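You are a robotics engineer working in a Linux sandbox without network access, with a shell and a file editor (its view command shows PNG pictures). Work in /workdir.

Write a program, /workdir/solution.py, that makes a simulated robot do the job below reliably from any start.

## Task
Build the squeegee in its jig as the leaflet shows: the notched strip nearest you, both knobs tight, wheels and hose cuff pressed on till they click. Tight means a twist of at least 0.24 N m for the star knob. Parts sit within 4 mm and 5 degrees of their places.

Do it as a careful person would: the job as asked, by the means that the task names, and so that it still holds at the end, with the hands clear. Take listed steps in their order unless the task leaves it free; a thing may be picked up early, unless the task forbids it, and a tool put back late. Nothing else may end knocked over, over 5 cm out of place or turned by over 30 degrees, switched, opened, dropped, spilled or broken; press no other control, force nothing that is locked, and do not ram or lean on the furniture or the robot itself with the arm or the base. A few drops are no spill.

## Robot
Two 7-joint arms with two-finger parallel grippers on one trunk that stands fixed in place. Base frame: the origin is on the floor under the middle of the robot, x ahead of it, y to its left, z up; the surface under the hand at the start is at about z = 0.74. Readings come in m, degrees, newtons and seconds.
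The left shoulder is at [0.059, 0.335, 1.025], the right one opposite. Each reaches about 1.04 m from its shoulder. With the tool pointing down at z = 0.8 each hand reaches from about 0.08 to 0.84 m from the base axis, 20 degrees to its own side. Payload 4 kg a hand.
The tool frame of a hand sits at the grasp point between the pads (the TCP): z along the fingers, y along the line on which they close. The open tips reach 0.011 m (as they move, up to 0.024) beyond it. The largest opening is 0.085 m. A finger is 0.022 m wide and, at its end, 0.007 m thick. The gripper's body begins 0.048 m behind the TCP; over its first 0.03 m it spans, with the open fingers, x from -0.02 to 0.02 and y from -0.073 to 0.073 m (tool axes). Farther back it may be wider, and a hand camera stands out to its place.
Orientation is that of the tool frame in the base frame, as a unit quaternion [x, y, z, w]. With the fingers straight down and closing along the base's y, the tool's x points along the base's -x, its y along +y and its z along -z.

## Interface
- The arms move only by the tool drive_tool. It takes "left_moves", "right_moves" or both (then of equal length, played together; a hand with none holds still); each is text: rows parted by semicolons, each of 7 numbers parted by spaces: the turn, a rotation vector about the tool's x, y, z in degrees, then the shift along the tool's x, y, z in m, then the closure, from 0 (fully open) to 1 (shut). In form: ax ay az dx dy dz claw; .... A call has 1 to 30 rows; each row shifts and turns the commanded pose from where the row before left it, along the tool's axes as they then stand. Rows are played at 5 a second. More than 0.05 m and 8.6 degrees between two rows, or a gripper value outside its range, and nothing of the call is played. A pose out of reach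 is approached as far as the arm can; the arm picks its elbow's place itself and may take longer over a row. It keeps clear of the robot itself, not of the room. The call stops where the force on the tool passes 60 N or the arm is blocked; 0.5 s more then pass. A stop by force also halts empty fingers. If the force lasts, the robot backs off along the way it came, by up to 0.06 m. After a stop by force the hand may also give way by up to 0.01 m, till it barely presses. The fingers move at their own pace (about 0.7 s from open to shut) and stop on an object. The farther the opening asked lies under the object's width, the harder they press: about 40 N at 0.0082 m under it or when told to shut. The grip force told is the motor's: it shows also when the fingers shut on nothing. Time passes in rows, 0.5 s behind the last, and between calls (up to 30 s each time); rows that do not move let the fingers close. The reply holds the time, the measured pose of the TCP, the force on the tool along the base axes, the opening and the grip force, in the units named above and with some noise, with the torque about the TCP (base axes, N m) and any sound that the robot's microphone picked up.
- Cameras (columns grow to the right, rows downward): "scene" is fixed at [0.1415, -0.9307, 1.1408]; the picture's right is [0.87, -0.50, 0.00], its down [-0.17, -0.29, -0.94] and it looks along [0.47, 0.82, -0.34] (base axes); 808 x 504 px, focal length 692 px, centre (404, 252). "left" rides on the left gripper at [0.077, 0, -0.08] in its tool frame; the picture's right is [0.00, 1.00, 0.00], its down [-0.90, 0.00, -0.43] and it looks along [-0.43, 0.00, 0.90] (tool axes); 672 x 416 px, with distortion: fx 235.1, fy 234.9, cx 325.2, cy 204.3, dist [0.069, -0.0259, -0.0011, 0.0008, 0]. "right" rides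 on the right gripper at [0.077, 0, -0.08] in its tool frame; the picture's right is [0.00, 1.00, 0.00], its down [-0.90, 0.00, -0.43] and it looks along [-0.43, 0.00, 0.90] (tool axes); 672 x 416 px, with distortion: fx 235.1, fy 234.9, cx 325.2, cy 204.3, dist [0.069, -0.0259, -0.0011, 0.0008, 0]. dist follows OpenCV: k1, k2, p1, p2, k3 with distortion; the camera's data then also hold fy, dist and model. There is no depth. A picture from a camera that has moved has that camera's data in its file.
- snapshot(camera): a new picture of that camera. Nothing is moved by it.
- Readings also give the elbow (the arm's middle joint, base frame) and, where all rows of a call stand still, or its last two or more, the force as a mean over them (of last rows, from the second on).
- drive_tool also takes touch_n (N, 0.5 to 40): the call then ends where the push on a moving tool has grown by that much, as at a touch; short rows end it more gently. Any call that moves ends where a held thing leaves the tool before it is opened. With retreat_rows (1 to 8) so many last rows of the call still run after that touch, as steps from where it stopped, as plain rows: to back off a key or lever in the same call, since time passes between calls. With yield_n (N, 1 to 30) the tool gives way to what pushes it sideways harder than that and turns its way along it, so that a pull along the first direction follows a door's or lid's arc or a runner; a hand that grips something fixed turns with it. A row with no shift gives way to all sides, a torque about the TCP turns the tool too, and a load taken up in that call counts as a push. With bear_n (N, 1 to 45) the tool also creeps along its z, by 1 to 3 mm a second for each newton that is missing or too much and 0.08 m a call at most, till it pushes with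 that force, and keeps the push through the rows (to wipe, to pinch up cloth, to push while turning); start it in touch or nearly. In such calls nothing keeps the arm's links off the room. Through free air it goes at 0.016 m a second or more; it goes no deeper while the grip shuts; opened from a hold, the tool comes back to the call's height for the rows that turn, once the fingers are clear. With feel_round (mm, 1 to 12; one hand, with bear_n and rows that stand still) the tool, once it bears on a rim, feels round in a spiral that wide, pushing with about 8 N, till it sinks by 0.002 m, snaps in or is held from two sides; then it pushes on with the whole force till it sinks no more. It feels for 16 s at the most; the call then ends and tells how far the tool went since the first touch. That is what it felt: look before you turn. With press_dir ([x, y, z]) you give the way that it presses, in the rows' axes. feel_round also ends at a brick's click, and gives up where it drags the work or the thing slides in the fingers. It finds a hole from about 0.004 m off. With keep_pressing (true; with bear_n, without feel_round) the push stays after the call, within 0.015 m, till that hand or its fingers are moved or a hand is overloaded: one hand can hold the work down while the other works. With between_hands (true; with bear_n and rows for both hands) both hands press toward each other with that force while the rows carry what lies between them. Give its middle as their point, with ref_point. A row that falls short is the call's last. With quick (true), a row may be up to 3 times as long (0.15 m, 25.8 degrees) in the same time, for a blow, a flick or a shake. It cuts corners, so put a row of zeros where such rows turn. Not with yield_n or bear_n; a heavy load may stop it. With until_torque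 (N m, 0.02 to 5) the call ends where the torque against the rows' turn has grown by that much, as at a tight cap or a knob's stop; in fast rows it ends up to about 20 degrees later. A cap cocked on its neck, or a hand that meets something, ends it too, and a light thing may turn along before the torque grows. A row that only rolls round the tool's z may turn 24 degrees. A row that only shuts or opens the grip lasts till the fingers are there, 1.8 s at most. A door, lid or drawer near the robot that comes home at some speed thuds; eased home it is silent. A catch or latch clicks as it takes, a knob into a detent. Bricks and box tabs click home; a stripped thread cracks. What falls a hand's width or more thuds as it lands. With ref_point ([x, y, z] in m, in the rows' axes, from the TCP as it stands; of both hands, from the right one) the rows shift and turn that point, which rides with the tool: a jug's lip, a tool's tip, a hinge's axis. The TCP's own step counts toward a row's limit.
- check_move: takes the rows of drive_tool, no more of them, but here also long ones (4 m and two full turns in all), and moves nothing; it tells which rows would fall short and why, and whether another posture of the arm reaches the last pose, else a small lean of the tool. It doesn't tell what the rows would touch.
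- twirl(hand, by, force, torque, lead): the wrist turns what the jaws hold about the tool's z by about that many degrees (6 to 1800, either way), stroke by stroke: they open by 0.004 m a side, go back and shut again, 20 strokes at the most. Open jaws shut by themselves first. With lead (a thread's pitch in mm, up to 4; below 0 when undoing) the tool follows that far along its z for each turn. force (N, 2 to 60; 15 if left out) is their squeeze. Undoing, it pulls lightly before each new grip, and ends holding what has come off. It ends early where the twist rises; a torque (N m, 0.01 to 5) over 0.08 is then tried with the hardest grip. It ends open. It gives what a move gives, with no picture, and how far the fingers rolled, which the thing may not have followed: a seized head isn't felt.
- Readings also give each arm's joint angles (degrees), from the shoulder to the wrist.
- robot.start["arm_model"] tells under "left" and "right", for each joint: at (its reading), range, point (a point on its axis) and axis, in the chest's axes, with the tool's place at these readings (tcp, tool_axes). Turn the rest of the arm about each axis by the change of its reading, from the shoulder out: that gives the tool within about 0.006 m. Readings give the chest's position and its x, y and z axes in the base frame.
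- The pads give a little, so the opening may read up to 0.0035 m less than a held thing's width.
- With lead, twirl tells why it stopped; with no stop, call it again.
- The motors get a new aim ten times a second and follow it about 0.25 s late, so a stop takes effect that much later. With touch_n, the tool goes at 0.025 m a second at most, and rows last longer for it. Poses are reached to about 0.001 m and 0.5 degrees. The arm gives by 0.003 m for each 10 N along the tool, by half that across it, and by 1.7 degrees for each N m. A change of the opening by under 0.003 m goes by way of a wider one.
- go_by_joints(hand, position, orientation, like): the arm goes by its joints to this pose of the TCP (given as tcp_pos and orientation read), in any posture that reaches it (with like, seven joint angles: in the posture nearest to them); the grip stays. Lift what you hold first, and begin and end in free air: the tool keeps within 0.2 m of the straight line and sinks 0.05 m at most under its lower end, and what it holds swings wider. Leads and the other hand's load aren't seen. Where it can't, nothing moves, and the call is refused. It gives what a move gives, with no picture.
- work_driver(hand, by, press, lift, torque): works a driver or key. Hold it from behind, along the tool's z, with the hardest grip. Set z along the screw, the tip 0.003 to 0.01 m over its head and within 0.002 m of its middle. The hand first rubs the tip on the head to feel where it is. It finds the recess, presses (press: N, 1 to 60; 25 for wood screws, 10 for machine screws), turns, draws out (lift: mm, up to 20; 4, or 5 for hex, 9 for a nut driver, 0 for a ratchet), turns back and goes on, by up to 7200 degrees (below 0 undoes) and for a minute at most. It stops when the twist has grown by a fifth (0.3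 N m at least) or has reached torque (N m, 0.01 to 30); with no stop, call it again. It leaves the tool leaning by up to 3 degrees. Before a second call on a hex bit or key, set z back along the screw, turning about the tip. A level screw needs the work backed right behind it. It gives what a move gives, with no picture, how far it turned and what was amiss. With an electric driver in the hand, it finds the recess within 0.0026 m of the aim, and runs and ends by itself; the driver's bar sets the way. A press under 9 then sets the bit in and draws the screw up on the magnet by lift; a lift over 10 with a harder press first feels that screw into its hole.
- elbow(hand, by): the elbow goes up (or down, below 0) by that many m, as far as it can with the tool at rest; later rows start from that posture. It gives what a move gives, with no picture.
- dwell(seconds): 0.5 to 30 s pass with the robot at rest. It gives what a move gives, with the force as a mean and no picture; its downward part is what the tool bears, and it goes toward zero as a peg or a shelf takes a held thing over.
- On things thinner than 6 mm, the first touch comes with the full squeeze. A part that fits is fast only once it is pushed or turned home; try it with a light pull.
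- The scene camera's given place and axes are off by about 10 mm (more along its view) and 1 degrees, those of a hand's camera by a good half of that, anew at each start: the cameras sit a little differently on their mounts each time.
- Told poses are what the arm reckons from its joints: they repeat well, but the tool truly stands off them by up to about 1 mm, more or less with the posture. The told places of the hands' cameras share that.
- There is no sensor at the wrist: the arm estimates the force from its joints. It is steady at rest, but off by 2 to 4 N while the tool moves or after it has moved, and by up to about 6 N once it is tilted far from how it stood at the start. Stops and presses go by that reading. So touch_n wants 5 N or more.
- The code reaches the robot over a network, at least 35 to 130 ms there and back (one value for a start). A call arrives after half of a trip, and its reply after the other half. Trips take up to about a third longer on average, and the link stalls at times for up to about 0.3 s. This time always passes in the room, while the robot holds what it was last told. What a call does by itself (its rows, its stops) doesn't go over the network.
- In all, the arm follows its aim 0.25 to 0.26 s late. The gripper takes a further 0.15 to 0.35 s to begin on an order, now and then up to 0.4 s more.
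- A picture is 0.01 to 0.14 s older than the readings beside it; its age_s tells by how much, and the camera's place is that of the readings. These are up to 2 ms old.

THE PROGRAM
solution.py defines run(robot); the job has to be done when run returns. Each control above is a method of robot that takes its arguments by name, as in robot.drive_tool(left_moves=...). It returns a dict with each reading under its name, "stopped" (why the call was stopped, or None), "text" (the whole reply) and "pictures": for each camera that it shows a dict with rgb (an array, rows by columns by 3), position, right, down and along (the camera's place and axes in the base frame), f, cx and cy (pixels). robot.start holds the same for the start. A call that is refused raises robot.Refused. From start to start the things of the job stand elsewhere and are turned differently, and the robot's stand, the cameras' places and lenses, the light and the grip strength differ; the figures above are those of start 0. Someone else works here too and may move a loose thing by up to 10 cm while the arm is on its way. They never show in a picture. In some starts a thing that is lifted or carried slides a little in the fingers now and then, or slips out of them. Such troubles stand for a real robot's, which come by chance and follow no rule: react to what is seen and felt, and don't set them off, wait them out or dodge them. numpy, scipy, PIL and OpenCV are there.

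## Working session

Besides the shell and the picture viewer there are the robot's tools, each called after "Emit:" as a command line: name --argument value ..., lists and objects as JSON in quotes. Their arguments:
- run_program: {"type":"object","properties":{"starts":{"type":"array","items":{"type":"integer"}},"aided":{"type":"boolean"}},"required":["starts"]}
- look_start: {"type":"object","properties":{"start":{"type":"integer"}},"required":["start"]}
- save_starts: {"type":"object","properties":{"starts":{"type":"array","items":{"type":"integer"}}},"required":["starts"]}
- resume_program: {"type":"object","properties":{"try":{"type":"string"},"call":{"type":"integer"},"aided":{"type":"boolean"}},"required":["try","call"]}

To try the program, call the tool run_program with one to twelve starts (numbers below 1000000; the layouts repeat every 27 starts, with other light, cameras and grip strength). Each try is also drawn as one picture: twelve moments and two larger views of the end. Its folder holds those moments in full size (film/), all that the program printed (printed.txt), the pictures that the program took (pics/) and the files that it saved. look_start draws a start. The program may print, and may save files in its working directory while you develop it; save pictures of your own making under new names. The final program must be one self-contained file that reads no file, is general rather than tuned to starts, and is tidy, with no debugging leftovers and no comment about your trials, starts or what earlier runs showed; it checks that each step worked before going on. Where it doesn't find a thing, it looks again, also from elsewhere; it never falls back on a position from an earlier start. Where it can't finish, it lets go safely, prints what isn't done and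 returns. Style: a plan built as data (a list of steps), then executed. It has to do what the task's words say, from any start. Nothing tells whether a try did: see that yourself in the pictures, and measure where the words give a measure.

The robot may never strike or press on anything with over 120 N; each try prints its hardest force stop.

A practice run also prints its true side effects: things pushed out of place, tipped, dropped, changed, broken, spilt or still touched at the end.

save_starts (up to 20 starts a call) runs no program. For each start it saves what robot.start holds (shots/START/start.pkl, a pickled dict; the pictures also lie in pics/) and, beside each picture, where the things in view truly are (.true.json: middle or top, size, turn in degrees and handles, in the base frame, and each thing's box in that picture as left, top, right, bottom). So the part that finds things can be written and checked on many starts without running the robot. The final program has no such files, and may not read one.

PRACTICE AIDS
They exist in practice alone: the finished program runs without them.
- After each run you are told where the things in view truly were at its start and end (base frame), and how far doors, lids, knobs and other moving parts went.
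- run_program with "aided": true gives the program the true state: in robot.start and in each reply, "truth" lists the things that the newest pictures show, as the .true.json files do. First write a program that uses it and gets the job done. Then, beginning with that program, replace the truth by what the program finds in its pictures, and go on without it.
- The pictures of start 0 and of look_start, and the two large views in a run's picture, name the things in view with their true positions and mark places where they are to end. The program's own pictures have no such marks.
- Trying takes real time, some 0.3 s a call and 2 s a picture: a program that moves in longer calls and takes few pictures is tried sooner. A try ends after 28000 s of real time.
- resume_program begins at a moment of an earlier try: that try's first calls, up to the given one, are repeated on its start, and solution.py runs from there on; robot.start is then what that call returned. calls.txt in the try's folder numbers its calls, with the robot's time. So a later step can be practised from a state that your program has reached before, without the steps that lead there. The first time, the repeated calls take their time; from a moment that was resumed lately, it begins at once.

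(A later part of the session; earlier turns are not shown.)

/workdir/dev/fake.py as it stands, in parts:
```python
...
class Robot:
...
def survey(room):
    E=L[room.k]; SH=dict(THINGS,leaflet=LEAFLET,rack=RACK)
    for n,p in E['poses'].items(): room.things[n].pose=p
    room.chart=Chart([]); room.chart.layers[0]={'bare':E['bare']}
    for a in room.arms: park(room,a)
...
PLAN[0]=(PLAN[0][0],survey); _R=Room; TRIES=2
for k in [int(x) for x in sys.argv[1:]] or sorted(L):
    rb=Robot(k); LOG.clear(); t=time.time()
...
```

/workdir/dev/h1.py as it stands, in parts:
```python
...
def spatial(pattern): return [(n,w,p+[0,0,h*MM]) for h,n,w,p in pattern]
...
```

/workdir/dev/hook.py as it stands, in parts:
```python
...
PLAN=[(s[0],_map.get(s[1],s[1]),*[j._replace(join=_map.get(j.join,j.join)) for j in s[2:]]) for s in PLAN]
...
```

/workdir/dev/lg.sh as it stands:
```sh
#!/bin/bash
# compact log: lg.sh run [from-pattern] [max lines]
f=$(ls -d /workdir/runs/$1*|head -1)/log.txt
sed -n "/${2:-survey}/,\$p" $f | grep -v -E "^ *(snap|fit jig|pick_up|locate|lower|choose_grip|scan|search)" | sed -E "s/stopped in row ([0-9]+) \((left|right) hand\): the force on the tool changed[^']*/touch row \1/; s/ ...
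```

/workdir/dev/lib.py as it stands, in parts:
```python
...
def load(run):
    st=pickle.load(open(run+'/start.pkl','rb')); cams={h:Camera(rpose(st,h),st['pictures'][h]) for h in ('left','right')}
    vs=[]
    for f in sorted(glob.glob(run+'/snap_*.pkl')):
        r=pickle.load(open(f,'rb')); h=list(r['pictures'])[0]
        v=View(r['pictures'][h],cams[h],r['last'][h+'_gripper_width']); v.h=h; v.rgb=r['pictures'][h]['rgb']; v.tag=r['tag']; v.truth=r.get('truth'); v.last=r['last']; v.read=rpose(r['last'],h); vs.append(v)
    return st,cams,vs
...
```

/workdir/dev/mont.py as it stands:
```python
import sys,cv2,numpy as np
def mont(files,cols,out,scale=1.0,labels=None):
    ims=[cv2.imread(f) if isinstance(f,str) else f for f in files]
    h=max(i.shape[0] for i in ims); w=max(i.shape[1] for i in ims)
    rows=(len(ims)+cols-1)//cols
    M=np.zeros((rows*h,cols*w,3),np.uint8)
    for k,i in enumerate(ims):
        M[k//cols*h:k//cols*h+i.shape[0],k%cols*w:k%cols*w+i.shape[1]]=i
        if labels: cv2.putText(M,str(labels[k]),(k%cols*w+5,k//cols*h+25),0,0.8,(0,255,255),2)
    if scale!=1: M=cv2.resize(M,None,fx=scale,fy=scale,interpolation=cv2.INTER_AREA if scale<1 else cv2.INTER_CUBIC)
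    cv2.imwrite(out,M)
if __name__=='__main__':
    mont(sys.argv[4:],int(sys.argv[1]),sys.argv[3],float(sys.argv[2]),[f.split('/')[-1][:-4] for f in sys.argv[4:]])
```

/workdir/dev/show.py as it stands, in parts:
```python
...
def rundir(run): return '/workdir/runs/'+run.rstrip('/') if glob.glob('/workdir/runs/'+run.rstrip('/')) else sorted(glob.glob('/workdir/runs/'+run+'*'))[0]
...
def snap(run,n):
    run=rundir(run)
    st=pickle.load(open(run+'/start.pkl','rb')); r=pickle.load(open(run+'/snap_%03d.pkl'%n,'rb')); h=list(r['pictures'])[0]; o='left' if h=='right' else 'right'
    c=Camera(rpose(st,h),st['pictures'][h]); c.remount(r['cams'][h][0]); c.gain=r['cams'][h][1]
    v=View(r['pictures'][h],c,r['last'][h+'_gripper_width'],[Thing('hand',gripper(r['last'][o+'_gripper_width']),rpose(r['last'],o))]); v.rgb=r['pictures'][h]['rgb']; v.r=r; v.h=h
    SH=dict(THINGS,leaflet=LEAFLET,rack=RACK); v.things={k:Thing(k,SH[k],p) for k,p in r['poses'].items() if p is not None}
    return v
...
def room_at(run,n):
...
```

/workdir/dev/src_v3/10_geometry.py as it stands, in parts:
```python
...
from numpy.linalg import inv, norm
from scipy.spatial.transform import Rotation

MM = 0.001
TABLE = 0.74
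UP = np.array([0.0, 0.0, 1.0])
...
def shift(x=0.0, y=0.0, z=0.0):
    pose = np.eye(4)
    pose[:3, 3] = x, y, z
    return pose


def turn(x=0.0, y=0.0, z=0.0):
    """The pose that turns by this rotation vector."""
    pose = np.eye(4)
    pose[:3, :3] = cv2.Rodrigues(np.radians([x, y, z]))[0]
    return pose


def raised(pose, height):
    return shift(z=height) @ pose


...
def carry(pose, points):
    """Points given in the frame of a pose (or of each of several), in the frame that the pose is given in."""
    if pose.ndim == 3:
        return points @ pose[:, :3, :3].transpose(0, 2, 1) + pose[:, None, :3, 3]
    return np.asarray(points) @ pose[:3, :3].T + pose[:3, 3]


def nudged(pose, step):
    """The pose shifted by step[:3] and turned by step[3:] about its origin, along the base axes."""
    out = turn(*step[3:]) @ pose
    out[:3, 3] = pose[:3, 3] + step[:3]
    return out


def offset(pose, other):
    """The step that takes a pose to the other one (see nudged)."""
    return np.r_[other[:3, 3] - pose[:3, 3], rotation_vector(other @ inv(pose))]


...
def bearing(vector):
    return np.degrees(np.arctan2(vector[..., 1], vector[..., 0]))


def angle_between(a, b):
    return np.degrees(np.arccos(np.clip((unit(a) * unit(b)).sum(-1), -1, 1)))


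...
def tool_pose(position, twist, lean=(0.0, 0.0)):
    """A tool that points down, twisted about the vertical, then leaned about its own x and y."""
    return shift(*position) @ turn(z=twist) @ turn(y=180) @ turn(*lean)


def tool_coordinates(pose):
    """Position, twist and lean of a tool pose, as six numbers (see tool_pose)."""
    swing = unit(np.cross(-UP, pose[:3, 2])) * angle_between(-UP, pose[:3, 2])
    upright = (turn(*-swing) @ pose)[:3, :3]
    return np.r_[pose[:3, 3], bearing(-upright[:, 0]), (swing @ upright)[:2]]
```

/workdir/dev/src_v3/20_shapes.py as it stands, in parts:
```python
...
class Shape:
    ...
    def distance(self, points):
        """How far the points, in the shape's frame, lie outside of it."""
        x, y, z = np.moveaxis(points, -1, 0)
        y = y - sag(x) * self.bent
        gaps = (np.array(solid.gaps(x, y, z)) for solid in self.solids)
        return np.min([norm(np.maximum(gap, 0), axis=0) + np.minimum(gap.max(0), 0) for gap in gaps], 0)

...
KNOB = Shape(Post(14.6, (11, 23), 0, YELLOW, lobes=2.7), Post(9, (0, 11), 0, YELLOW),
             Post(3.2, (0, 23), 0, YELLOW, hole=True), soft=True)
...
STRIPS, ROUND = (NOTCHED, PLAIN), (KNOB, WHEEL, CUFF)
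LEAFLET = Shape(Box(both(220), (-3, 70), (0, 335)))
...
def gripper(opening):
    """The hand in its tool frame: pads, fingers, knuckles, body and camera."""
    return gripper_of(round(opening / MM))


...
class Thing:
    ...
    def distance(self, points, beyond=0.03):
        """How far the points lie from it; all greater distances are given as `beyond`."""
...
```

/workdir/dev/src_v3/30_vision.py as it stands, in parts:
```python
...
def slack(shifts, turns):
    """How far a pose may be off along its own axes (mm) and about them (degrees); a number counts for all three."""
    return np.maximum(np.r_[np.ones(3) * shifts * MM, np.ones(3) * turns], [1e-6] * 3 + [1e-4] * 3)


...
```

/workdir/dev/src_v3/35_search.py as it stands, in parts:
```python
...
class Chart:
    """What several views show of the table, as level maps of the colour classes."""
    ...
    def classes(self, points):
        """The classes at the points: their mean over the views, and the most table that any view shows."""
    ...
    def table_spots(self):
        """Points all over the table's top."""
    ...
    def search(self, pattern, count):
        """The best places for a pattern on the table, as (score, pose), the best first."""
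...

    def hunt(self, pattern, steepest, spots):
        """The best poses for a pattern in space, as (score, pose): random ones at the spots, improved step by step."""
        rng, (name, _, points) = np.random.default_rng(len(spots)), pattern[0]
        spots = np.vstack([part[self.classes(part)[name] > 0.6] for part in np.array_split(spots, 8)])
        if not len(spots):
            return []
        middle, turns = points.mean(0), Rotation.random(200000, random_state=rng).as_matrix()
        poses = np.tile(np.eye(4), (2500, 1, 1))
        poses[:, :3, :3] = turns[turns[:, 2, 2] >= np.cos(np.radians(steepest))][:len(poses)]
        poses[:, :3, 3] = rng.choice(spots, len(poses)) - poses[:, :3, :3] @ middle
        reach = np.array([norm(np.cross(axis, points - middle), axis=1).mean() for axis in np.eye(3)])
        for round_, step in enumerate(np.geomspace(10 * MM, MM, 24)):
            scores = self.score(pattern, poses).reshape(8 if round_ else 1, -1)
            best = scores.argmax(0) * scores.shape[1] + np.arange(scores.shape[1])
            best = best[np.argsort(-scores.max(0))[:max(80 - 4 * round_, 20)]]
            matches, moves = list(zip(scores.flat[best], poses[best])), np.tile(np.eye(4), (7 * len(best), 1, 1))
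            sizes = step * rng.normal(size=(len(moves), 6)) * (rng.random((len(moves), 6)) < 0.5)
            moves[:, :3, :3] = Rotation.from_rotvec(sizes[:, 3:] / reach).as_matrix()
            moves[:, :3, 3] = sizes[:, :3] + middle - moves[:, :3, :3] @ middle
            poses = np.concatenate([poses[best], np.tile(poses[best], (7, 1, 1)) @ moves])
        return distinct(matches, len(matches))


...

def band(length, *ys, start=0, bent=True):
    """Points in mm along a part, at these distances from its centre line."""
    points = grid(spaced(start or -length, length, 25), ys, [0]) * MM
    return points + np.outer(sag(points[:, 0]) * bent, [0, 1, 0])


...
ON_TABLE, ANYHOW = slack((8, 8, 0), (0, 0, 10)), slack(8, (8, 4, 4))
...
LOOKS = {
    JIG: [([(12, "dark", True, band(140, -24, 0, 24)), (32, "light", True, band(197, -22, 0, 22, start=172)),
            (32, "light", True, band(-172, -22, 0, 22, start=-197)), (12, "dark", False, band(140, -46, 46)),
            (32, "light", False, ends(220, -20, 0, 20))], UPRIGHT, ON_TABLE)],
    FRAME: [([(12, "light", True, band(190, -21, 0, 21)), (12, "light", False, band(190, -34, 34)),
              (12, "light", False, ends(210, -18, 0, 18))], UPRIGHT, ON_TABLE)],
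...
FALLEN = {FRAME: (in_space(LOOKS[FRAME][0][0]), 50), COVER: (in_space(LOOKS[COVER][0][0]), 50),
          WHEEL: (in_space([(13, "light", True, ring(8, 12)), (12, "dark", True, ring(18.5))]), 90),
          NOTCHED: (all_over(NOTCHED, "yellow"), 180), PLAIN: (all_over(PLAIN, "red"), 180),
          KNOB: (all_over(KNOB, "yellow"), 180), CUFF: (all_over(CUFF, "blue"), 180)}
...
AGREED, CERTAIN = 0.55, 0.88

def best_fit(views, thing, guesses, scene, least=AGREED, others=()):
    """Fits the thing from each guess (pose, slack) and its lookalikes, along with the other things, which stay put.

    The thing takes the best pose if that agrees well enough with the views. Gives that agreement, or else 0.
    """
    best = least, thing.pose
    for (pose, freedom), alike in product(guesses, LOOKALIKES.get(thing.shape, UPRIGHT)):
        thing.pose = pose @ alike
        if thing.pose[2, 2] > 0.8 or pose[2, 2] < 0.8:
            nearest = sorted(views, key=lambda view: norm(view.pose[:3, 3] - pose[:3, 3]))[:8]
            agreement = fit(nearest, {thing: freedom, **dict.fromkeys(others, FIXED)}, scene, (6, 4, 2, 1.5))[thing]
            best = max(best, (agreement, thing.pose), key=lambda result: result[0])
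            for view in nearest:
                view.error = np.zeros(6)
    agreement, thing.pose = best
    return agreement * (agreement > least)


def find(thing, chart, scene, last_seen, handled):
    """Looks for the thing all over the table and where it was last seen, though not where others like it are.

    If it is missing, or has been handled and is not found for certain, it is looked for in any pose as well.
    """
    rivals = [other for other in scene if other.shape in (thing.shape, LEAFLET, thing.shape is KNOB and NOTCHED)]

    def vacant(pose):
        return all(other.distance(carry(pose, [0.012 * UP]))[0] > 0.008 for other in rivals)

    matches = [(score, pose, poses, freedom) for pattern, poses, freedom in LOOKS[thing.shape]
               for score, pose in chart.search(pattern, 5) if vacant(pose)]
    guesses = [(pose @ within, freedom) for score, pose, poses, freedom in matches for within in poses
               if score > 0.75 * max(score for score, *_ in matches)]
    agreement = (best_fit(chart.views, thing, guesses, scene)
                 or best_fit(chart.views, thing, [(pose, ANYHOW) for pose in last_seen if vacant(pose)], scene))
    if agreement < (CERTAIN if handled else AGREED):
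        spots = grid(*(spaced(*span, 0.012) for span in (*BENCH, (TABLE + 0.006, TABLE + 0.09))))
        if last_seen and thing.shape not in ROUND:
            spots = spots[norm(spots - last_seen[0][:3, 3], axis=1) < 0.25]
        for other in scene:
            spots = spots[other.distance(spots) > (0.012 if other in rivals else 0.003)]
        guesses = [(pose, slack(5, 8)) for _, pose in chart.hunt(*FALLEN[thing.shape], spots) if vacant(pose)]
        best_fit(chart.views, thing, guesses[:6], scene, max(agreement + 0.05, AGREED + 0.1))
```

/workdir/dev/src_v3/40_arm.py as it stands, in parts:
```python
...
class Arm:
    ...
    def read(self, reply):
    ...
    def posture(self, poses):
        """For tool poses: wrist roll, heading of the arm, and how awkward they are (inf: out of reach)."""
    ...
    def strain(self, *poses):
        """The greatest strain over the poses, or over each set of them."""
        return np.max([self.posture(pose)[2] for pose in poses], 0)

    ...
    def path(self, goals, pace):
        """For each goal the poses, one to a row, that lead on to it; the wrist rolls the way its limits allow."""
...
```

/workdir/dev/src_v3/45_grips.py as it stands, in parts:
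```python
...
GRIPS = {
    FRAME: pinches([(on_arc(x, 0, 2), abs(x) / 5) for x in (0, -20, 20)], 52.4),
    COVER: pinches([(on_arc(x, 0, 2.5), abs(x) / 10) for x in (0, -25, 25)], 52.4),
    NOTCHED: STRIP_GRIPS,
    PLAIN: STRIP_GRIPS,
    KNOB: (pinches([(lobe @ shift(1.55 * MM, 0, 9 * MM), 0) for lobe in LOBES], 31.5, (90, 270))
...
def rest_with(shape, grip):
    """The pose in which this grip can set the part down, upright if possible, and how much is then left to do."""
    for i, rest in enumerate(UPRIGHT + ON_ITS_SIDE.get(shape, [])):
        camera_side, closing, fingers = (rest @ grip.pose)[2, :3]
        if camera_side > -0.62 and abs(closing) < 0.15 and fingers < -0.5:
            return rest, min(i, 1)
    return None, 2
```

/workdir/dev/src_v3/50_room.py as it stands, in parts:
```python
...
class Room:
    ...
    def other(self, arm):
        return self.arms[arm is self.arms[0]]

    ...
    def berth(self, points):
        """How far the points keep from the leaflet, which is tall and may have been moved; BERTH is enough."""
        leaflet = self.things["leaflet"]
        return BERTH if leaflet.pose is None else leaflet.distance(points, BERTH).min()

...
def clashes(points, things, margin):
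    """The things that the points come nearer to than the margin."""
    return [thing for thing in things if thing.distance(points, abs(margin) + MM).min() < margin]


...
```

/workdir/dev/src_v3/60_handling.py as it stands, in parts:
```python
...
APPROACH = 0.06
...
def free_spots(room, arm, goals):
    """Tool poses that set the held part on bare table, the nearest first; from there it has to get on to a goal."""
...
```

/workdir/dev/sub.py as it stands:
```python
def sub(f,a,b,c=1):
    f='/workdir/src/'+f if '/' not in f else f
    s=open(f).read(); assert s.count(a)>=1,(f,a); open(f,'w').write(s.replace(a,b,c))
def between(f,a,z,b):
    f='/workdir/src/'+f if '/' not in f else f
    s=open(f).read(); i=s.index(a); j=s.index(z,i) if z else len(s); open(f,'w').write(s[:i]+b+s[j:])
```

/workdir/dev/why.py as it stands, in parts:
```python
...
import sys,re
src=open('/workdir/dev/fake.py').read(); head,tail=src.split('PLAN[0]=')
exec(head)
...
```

```bash
cd /workdir && python3 - <<'EOF'
import sys; sys.path.insert(0,'dev')
from sub import *
sub('10_geometry.py',"from scipy.spatial.transform import Rotation","from scipy.sparse.csgraph import connected_components\nfrom scipy.spatial import KDTree\nfrom scipy.spatial.transform import Rotation")
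between('35_search.py',"    def hunt(self","def band(",'''    def blobs(self, name, places, scene):
        """Clouds of points over the places that show this class and belong to none of the known things."""
        spots = places[:, None] + np.outer(np.arange(6, 95, 7) * MM, UP)
        spots = spots[self.classes(spots)[name] > 0.6]
        for thing in scene:
            spots = spots[thing.distance(spots) > 4 * MM]
        tree = KDTree(spots)
        count, labels = connected_components(tree.sparse_distance_matrix(tree, 0.017))
        return [spots[labels == label] for label in range(count) if (labels == label).sum() > 3]

    def explain(self, blob, pattern, steepest):
        """The poses in which a pattern in space fits a blob best: random ones, improved step by step."""
        rng, points, centre = np.random.default_rng(len(blob)), pattern[0][2], blob.mean(0)
        middle, long = points.mean(0), np.ptp(points[:, 0]) > 0.1
        turns = Rotation.random(300000, random_state=rng).as_matrix()
        lengthwise = abs(turns[:, :, 0] @ np.linalg.svd(blob - centre, full_matrices=False)[2][0]) > 0.99
        turns = turns[(turns[:, 2, 2] >= np.cos(np.radians(steepest))) & (lengthwise | ~long)][:3000]
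        poses = np.tile(np.eye(4), (3000, 1, 1))
        poses[:, :3, :3] = rng.choice(turns, len(poses))
        poses[:, :3, 3] = (0.7 * centre + 0.3 * rng.choice(blob, len(poses)) + rng.normal(0, 4 * MM, (len(poses), 3))
                           - poses[:, :3, :3] @ middle)
        matches = distinct(zip(self.score(pattern, poses), poses), 30, long)
        reach = np.array([norm(np.cross(axis, points - middle), axis=1).mean() for axis in np.eye(3)])
        for step in np.geomspace(8 * MM, MM, 24):
            sizes = step * rng.normal(size=(12, 6)) * (rng.random((12, 6)) < 0.4) * (np.arange(12) > 0)[:, None]
            moves = [shift(*middle) @ nudged(np.eye(4), [*size[:3], *np.degrees(size[3:] / reach)]) @ shift(*-middle)
                     for size in sizes]
            trials = np.array([pose for _, pose in matches])[:, None] @ np.array(moves)
            scores = self.score(pattern, trials.reshape(-1, 4, 4)).reshape(len(trials), -1)
            matches = [(row.max(), poses[row.argmax()]) for row, poses in zip(scores, trials)]
        return [pose for _, pose in distinct(matches, 8, long)]


def distinct(matches, count, long=True):
    """The best of the (score, pose) pairs that differ in place or tilt, or in heading if the thing is long."""
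    best = []
    for score, pose in sorted(matches, key=lambda match: -match[0]):
        if len(best) < count and all(norm(pose[:3, 3] - other[:3, 3]) > 0.03 or pose[:3, 2] @ other[:3, 2] < 0.9
                                     or long and pose[:3, 0] @ other[:3, 0] < 0.9 for _, other in best):
            best.append((score, pose))
    return best


''')
between('35_search.py',"def find(thing",None,'''def hunt(thing, chart, places, scene, near, agreement):
    """Looks for the thing in any pose over the places, first near this point, till it is found for certain.

    It takes such a pose only if that beats the given agreement. Gives the agreement that it ends with.
    """
    pattern, steepest = FALLEN[thing.shape]
    blobs = chart.blobs(pattern[0][0], places, scene) if agreement < CERTAIN else []
    for blob in sorted(blobs, key=lambda blob: norm(blob.mean(0) - near))[:3]:
        if agreement < CERTAIN:
            guesses = [(pose, slack(5, 8)) for pose in chart.explain(blob, pattern, steepest)]
            agreement = best_fit(chart.views, thing, guesses, scene, max(agreement, AGREED) + 0.05) or agreement
    return agreement


def find(thing, chart, scene, last_seen, handled):
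    """Looks for the thing all over the table and where it was last seen; one that has been handled may have fallen."""
    matches = [(score, pose, poses, freedom) for pattern, poses, freedom in LOOKS[thing.shape]
               for score, pose in chart.search(pattern, 6) if vacant(thing.shape, pose, scene)]
    guesses = [(pose @ within, freedom) for score, pose, poses, freedom in matches for within in poses
               if score > 0.75 * max(score for score, *_ in matches)]
    last_seen = [pose for pose in last_seen if vacant(thing.shape, pose, scene)]
    agreement = best_fit(chart.views, thing, guesses, scene)
    if handled or not agreement:
        guesses = [(pose, ANYHOW) for pose in last_seen]
        agreement = best_fit(chart.views, thing, guesses, scene, max(agreement + 0.05, AGREED)) or agreement
        near = last_seen[0][:3, 3] if last_seen else [0.5, 0, TABLE]
        hunt(thing, chart, chart.table_spots[::3], scene, near, agreement)
''')
sub('35_search.py','''def best_fit(views''','''def vacant(shape, pose, scene):
    """Tells whether there is room for the shape at this pose. The long parts reach into each other."""
    if shape in ROUND:
        return not any((other.distance(carry(pose, shape.skin)) < -2 * MM).mean() > 0.1 for other in scene)
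    return all(other.distance(carry(pose, [0.012 * UP]))[0] > 0.008 for other in scene if other.shape is LEAFLET)


def best_fit(views''')
sub('35_search.py',"""            best = max(best, (agreement, thing.pose), key=lambda result: result[0])
""","""            if agreement > best[0] and vacant(thing.shape, thing.pose, set(scene) - {thing}):
                best = agreement, thing.pose
""")
EOF
cat > dev/h6.py <<'EOF'
# find() on the recorded falls
import sys,time; sys.path.insert(0,'/workdir/dev')
import show
from show import *
C=pickle.load(open('/workdir/dev/cases.pkl','rb')); keys=sorted(C)
sel=keys[int(sys.argv[1])::2] if sys.argv[1].isdigit() and len(sys.argv[1])==1 else [k for k in keys if any(a in k[0] for a in sys.argv[1:])]
_bf=show.best_fit; out=[]
def bf(*a,**k):
    r=_bf(*a,**k); out.append('%.2f'%r); return r
show.best_fit=bf
for k in sel:
    c=C[k]; vs=[snap(c['run'],n) for n in c['ns']]; room=room_at(c['run'],c['ns'][0]); t=room.things[c['name']]; last=t.pose; t.pose=None; out.clear(); t0=time.time()
    find(t,Chart(vs),room.scene,[last],True)
    r='NONE' if t.pose is None else 'err %.0f axis %.0f'%(norm(t.middle-c['c'])*1e3,angle_between(t.pose[:3,2],c['pose'][:3,2]))
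    print(k,c['name'],'tilt %.0f:'%angle_between(c['pose'][:3,2],UP),r,*out,'%.0fs'%(time.time()-t0),flush=True)
EOF
python3 dev/h6.py 0 > dev/f1.txt 2>&1 & python3 dev/h6.py 1 > dev/f2.txt 2>&1; wait; cat dev/f1.txt dev/f2.txt | tail -30
```

```text
('019_start1', 71) second knob tilt 6: err 4 axis 3 0.85 0.00 0.91 10s
('019_start14', 66) first knob tilt 7: err 2 axis 7 0.84 0.00 0.00 0.00 0.00 23s
('019_start6', 36) notched strip tilt 102: err 1 axis 1 0.89 0.00 4s
('019_start6', 103) first knob tilt 88: err 280 axis 88 0.88 0.00 0.00 0.00 0.00 16s
('020_start15', 51) notched strip tilt 89: err 0 axis 1 0.00 0.58 0.98 7s
('020_start17', 129) first knob tilt 174: err 461 axis 174 0.86 0.00 0.00 0.00 0.00 17s
('020_start21', 56) first knob tilt 93: err 2 axis 1 0.00 0.00 0.90 7s
('020_start7', 40) plain strip tilt 41: err 1 axis 0 0.99 0.00 4s
('019_start11', 41) notched strip tilt 132: err 1 axis 0 0.00 0.00 0.97 12s
('019_start5', 24) frame tilt 8: err 0 axis 0 0.00 0.00 0.89 14s
('019_start6', 67) plain strip tilt 86: err 1 axis 0 0.98 0.00 3s
('020_start15', 34) notched strip tilt 90: err 0 axis 180 0.71 0.00 0.98 8s
('020_start17', 37) notched strip tilt 106: err 1 axis 0 0.56 0.00 0.98 7s
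('020_start18', 24) frame tilt 14: err 0 axis 0 0.00 0.00 0.89 10s
('020_start3', 64) second knob tilt 91: err 204 axis 91 0.00 0.00 0.92 8s
('020_start7', 75) first knob tilt 176: err 2 axis 0 0.79 0.00 0.85 0.00 0.00 17s
```

```bash
cd /workdir && python3 - <<'EOF'
import sys; sys.path.insert(0,'dev')
from sub import *
sub('35_search.py',"""        return not any((other.distance(carry(pose, shape.skin)) < -2 * MM).mean() > 0.1 for other in scene)
""","""        body = carry(pose, 0.85 * shape.skin + 0.15 * np.mean(shape.bounds, 0))
        return all((other.distance(body) < 0).mean() < 0.25 for other in scene)
""")
EOF
python3 dev/h6.py 019_start6 020_start3 > dev/f1.txt 2>&1 & python3 dev/h6.py 020_start17 > dev/f2.txt 2>&1; wait; cat dev/f1.txt dev/f2.txt | tail -30; dev/lg.sh 020_start21 "INJECTED DROP" 400 | grep -v "fit \(second\|first\) wheel\|fit cuff" | grep -vE "fit .* 0\.[0-6]" | awk '!s[$0]++' | head -64
```

```text
('019_start6', 36) notched strip tilt 102: err 1 axis 1 0.89 0.00 3s
('019_start6', 67) plain strip tilt 86: err 1 axis 0 0.98 0.00 2s
('019_start6', 103) first knob tilt 88: err 3 axis 0 0.00 0.00 0.92 7s
('020_start3', 64) second knob tilt 91: err 2 axis 1 0.00 0.00 0.00 0.73 0.00 15s
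('020_start17', 37) notched strip tilt 106: err 1 axis 0 0.56 0.00 0.98 8s
('020_start17', 129) first knob tilt 174: err 3 axis 3 0.60 0.00 0.82 0.00 0.00 18s
 INJECTED DROP first knob [ 543.41 -184.67 838.86]
 TROUBLE the first knob slipped out of the fingers
 withdraw (t=398.3)
 take_stock (t=446.1)
 install first knob (t=512.7)
 put_in first knob (t=512.7)
 take first knob (t=512.7)
 -> right [ 428.56 -460.3 772.51 110.05 0.02 -0.02] cost 0.0 True open 0.043 []
 close_on right first knob (t=539.7)
 misfit [327.31 58.75] [ 319.59 -70.64 -58.75 -0.09 -0.14 -168.3 ]
 bring_in right first knob (t=546.2)
 line_up right cover (t=557.2)
 -> in hand [-1.87 -0.19 0.7 1.55 0.82 0.44] move [ -0.76 1.39 -28.85 0. -0. -0. ]
 INJECTED OFFSET [-1.97 1.54]
 [282 right t=559.4] [ 546.6 -151.9 854.3] F [0.0, 0.0, 2.0] w 0.0317 ['touch row 4']
 TROUBLE the right hand did not arrive: touch row 4's line, as far along as the tool got
 withdraw (t=559.4)
 set_down right (t=562.7)
 take_stock (t=626.1)
 install first knob (t=685.7)
 put_in first knob (t=685.7)
 take first knob (t=685.7)
 -> right [426.33 -74.77 772.5 117.32 0. 0. ] cost 0.0 True open 0.043 []
 close_on right first knob (t=724.0)
 bring_in right first knob (t=730.7)
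 line_up right cover (t=739.8)
 -> in hand [ 0.53 -0.26 0.09 -0.42 0.34 0.43] move [ 0.16 -0.34 -29.25 0. 0. -0. ]
 [374 right t=742.0] [ 547.6 -153.6 854.1] F [0.2, -1.2, 1.3] w 0.0317 ['touch row 4']
 withdraw (t=742.0)
 set_down right (t=745.5)
 take_stock (t=806.5)
 install first knob (t=868.6)
 put_in first knob (t=868.6)
```

```bash
cd /workdir && grep -n "no free way" runs/020_start7/log.txt | head -3; n=$(grep -n "no free way" runs/020_start7/log.txt | head -1 | cut -d: -f1); sed -n "$((n-12)),\$p" runs/020_start7/log.txt | grep -vE "fit .* 0\.[0-6]|snap" | cut -c1-200 | head -50; echo; dev/lg.sh 020_start15 "INJECTED DROP" 200 | grep -v "fit \(second\|first\)\|fit cuff\|fit cover\|fit plain" | grep -vE "fit .* 0\.[0-6]" | awk '!s[$0]++' | head -36
```

```text
892:       TROUBLE there is no free way for the right hand
893:     TROUBLE there is no free way for the right hand
894:   TROUBLE there is no free way for the right hand
       choose_grip second knob (t=1274.9 cpu=244)
         -> right [ 753.56 -230.96  767.99   66.48    1.35  -37.47] cost 3.6 False open 0.045 []
       close_on right second knob (t=1282.6 cpu=244)
     set_down right (t=1290.2 cpu=244)
       TROUBLE there is no free way for the right hand
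     TROUBLE there is no free way for the right hand
   TROUBLE there is no free way for the right hand
 withdraw (t=1290.2 cpu=244)
   set_down right (t=1290.2 cpu=244)
     TROUBLE there is no free way for the right hand
   [558 drive_tool right t=1291.4] [ 754.7 -228.6  767.2] F [0.1, -0.1, 2.5] w 0.0331 ['stopped in row 3 (right hand): the force on the tool changed by as much as was asked; the commanded pose now l']
 scan (t=1301.9 cpu=244)
 take_stock (t=1343.5 cpu=247)
   fit cuff 0.87 moved [-0.3   0.99 -0.    0.   -0.    0.  ] at [627.15 483.47 762.  ] err [ 1.15 -0.53 -0.  ]
 install second knob (t=1343.5 cpu=263)
   put_in second knob (t=1343.5 cpu=263)
     take second knob (t=1343.5 cpu=263)
       locate second knob (t=1343.5 cpu=263)
       choose_grip second knob (t=1366.2 cpu=264)
         -> right [ 746.27 -221.25  768.18  137.48    0.76   36.71] cost 3.6 False open 0.045 []
       close_on right second knob (t=1372.0 cpu=265)
     set_down right (t=1379.3 cpu=265)
       TROUBLE there is no free way for the right hand
     TROUBLE there is no free way for the right hand
   TROUBLE there is no free way for the right hand
 withdraw (t=1379.3 cpu=265)
   set_down right (t=1379.3 cpu=265)
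     TROUBLE there is no free way for the right hand
   [604 drive_tool right t=1380.5] [ 746.9 -221.3  768.1] F [-0.2, 1.3, 2.4] w 0.0331 ['stopped in row 3 (right hand): the force on the tool changed by as much as was asked; the commanded pose now l']
 scan (t=1389.4 cpu=265)
 take_stock (t=1434.9 cpu=267)
   fit cuff 0.87 moved [-0.63  1.02 -0.    0.   -0.   -0.  ] at [626.9  483.54 762.  ] err [ 0.9  -0.46 -0.  ]
   fit second knob 0.80 moved [-1.9  -1.35 -0.6  -4.02 -0.12  0.92] at [ 755.29 -229.44  752.86] err [-0.71  1.56  1.86]
 install second knob (t=1434.9 cpu=281)
   put_in second knob (t=1434.9 cpu=281)
     take second knob (t=1434.9 cpu=281)
       locate second knob (t=1434.9 cpu=281)
       choose_grip second knob (t=1457.9 cpu=282)
         -> right [ 753.9  -231.18  767.67 -113.47    0.06   35.55] cost 3.6 False open 0.045 []
       close_on right second knob (t=1464.0 cpu=282)
     set_down right (t=1470.9 cpu=282)
       TROUBLE there is no free way for the right hand
     TROUBLE there is no free way for the right hand
   TROUBLE there is no free way for the right hand
 withdraw (t=1470.9 cpu=282)
   set_down right (t=1470.9 cpu=282)
     TROUBLE there is no free way for the right hand
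   TROUBLE there is no free way for the right hand
 withdraw (t=1470.9 cpu=282)
   set_down right (t=1470.9 cpu=282)

 INJECTED DROP notched strip [536.74 163.79 867.19]
 TROUBLE the notched strip slipped out of the fingers
 withdraw (t=184.0)
 take_stock (t=230.1)
 fit notched strip 0.71 moved [-9.34 19.88 1.78 -0.04 -1.32 6.47] at [531.2 146.62 772.41] err [ 1.2 -0.38 -2.59]
 install notched strip (t=230.1)
 misfit [288.38 51.98] [-178.49 -52.51 35.06 82.98 46.32 57.79]
 put_in notched strip (t=230.1)
 take notched strip (t=230.1)
 -> right [467.54 174.71 785.64 156.44 -1.06 14.1 ] cost 0.5 False open 0.055 []
 close_on right notched strip (t=278.0)
 hand_over right (t=284.2)
 [143 right t=288.6] [466.8 174.1 816.1] F [-0.3, 0.0, -0.3] w 0.0 ['stopped in row 6 (right hand): the held thing left the tool; the commanded pose i
 withdraw (t=288.6)
 [144 right t=289.9] [467.1 173.9 816.9] F [0.2, -0.4, 1.3] w 0.0 ['stopped in row 1 (right hand): the held thing left the tool; the commanded pose is
 take_stock (t=353.2)
 fit notched strip 0.98 moved [ 4.26 -0.49 -6.76 -24.32 0.73 -2.65] at [529.93 145.26 774.56] err [-0.07 -0.74 -0.44]
 install notched strip (t=353.2)
 misfit [286.47 52.03] [-177.6 -51.75 34.88 83.27 46.1 57.22]
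 put_in notched strip (t=353.2)
 take notched strip (t=353.2)
 -> right [468.21 174.67 785.64 -24.08 0.94 -14.07] cost 0.5 False open 0.055 []
 close_on right notched strip (t=402.5)
 hand_over right (t=409.0)
 close_on left notched strip (t=435.2)
 bring_in left notched strip (t=449.2)
 line_up left frame (t=459.7)
 -> in hand [ 0.04 0.93 -4.49 0.26 -0.08 -0.01] move [ -0.45 1.33 -55.41 0. 0.34 0.07]
 slot left (t=463.9)
 [218 left t=464.8] [587.8 -12.4 862.8] F [-0.3, -0.2, 1.4] w 0.0092 []
 [219 left t=465.6] [589.3 -12.5 862.3] F [-0.8, 0.4, 1.1] w 0.0092 []
 [220 left t=472.2] [590.6 -14.4 835.1] F [-1.8, 6.1, 3.7] w 0.0092 []
 [221 left t=474.6] [590.3 -10.2 822. ] F [-1.0, 3.9, 1.8] w 0.0092 []
 lay left (t=474.6)
 [222 left t=476.2] [589.7 -11.8 813.9] F [-0.9, 0.3, 3.1] w 0.0092 []
 -> left 0.4
```

```bash
cd /workdir && python3 - <<'EOF'
s=open('/workdir/dev/fake.py').read()
i=s.index("for k in [int(x)")
open('/workdir/dev/fakelib.py','w').write(s[:i])
open('/workdir/dev/fake2.py','w').write('''# odd poses of parts in the kinematic stand-in: fake2.py "name" "poses expr" count
exec(open('/workdir/dev/fakelib.py').read())
name=sys.argv[1]; rng=np.random.default_rng(int(sys.argv[4]) if len(sys.argv)>4 else 0); step=[s for s in PLAN if len(s)>2 and s[2].part==name][0]
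def survey2(room):
    survey(room)
    for s in PLAN[1:PLAN.index(step)]:
        j=s[2]; t=room.things[j.part]; t.pose=room.things[j.base].pose@j.seat; room.built.append(t)
    t=room.things[name]
    while True:
        t.pose=shift(rng.uniform(.32,.76),rng.uniform(-.45,.45),TABLE)@turn(z=rng.uniform(0,360))@eval(sys.argv[2])
        t.pose=raised(t.pose,TABLE-carry(t.pose,t.shape.skin)[:,2].min())
        if not clashes(carry(t.pose,t.shape.skin),[o for o in room.scene if o is not t],.002) and room.berth(t.middle[None])>.05: break
    LOG.append('at %s %d'%(t.middle[:2]*1e3,bearing(t.pose[:3,2])))
for i in range(int(sys.argv[3])):
    k=int(rng.choice(sorted(L))); rb=Robot(k); LOG.clear(); t=time.time(); room=rb.room=_R(rb); room.k=k; survey2(room)
    try: step[1](room,step[2]); LOG.append('OK')
    except Trouble as e: LOG.append('!! %s'%e)
    except Exception: LOG.append(traceback.format_exc()[-600:])
    print(k,'cpu=%d'%(time.time()-t),' '.join(LOG),flush=True)
''')
EOF
(timeout 250 python3 dev/fake2.py "first knob" "OVER" 6 > dev/f1.txt 2>&1 & timeout 250 python3 dev/fake2.py "first knob" "turn(y=90)@turn(z=rng.choice([0,72]))" 8 > dev/f2.txt 2>&1; wait; cat dev/f1.txt; echo; cat dev/f2.txt) | cut -c1-250
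```

```text
21 cpu=19 at [ 437. -413.] 5 fikn:R3.6 DOWN[ 48. -35.] fikn:R5.4 DOWN[ 50. -33.] fikn:R0.0 OK
16 cpu=16 at [679. 372.] -141 fikn:L3.6 DOWN[64. 32.] fikn:L5.4 DOWN[65. 33.] fikn:L0.0 OK
26 cpu=13 at [320. 321.] 12 fikn:L3.6 DOWN[43. 43.] fikn:L5.4 DOWN[43. 44.] fikn:L0.0 OK
18 cpu=13 at [ 640. -291.] -49 fikn:R3.6 DOWN[ 61. -25.] fikn:R3.6 DOWN[ 61. -25.] fikn:R0.0 OK
1 cpu=19 at [450. -70.] 10 fikn:R3.6 DOWN[ 48. -12.] fikn:R3.6 DOWN[ 47. -12.] fikn:R0.0 OK
13 cpu=4 at [376. 155.] -127 fikn:L3.6 DOWN[42. 18.] fikn:L5.4 !! there is no free way for the left hand

21 cpu=2 at [ 450. -411.] 5 !! there is no way to grip the first knob
5 cpu=2 at [565. 382.] -66 !! there is no way to grip the first knob
1 cpu=2 at [ 697. -431.] -97 !! there is no way to grip the first knob
5 cpu=1 at [ 327. -348.] -118 !! there is no way to grip the first knob
13 cpu=3 at [ 602. -104.] -1 !! there is no way to grip the first knob
20 cpu=2 at [ 490. -340.] -100 !! there is no way to grip the first knob
13 cpu=3 at [465. -20.] -39 !! there is no way to grip the first knob
25 cpu=6 at [471.  74.] 115 cu:L1.2 DOWN[74. 17.] !! there is no way to grip the first knob
```

```bash
cd /workdir && cat > dev/w1.py <<'EOF'
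import sys; sys.path.insert(0,'/workdir/dev')
from show import *
run='020_start7'; N=len(glob.glob(rundir(run)+'/snap_*.pkl')); room=room_at(run,N); E=pickle.load(open(rundir(run)+'/end.pkl','rb'))
room.chart=Chart([]); room.chart.layers[0]={'bare':E['bare']}; arm=room.arms[1]; part=room.things['second knob']
part.pose=E['poses']['second knob']; print(part.pose)
g=min(GRIPS[KNOB],key=lambda g:norm(offset(part.pose@g.pose,tool_pose((.7539,-.23118,.76767),-113.47,(0,35.55)))*[1e3,1e3,1e3,1,1,1]))
arm.aim=arm.pose=part.pose@g.pose; print(tool_coordinates(arm.aim)*K,g.cost,rest_with(KNOB,g),arm.posture(arm.aim),[arm.posture(raised(arm.aim,h))[2] for h in (.03,.06,.09)])
arm.held,arm.grip,arm.in_hand=part,g,inv(g.pose); arm.width=g.width; arm.opening=0
sp=list(islice(free_spots(room,arm,None),12)); print(len(sp))
for s in sp[:6]: print(tool_coordinates(s)*K,arm.posture(s))
EOF
python3 dev/w1.py
```

```text
[[ 0.4   0.92 -0.    0.76]
 [ 0.92 -0.4  -0.01 -0.23]
 [-0.01  0.   -1.    0.76]
 [ 0.    0.    0.    1.  ]]
[ 754.8  -231.    768.3  -113.72   -0.05   35.41] 3.6 (None, 2) (np.float64(101.33650493062481), np.float64(-5.506328159059248), array(0.)) [array(0.), array(0.), array(0.)]
0
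```

```bash
cd /workdir && cat >> dev/w1.py <<'EOF'
arm.held=None
for g in GRIPS[KNOB]:
    T=part.pose@g.pose
    if T[2,2]<-.45 and rest_with(KNOB,g)[1]<2:
        low=carry(T,np.vstack([gripper(g.width).skin,gripper(g.width+.012).skin]))[:,2].min()-TABLE
        print(tool_coordinates(T)*K,rest_with(KNOB,g)[1],'strain',arm.strain(T,T@shift(z=-APPROACH),raised(T,.06)),'low %.1f'%(low*1e3),[b.name for b in clashes(carry(T,gripper(g.width+.012).skin),set(room.scene)-{part},.003)])
EOF
python3 dev/w1.py | tail -10
```

```text
[ 772.86 -231.64  765.53   -6.03    0.67   54.14] 1 strain inf low 2.8 ['leaflet']
[ 759.04 -247.13  765.73  102.11   -0.36  -53.5 ] 1 strain inf low -16.0 []
[ 757.82 -241.43  768.39  102.17   -0.33  -35.5 ] 1 strain inf low 2.9 []
[ 759.04 -247.13  765.73  -77.89    0.36   53.5 ] 1 strain inf low 2.9 []
[ 740.05 -238.78  765.71   30.46    0.44  -53.55] 1 strain inf low -16.1 []
[ 745.07 -235.83  768.38   30.39    0.41  -35.55] 1 strain inf low 2.9 []
[ 740.05 -238.78  765.71 -149.54   -0.44   53.55] 1 strain inf low 2.9 []
[ 742.12 -218.13  765.51  -41.46    0.63  -54.22] 1 strain 0.0 low -17.8 ['jig', 'first knob', 'cover', 'plain strip', 'frame', 'notched strip']
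[ 746.46 -221.96  768.24  -41.56    0.58  -36.22] 1 strain 0.0 low 2.8 ['first knob', 'cover', 'plain strip', 'frame', 'notched strip']
[ 742.12 -218.13  765.51  138.54   -0.63   54.22] 1 strain 0.45248456193986786 low 2.8 ['first knob', 'cover', 'plain strip', 'frame']
```

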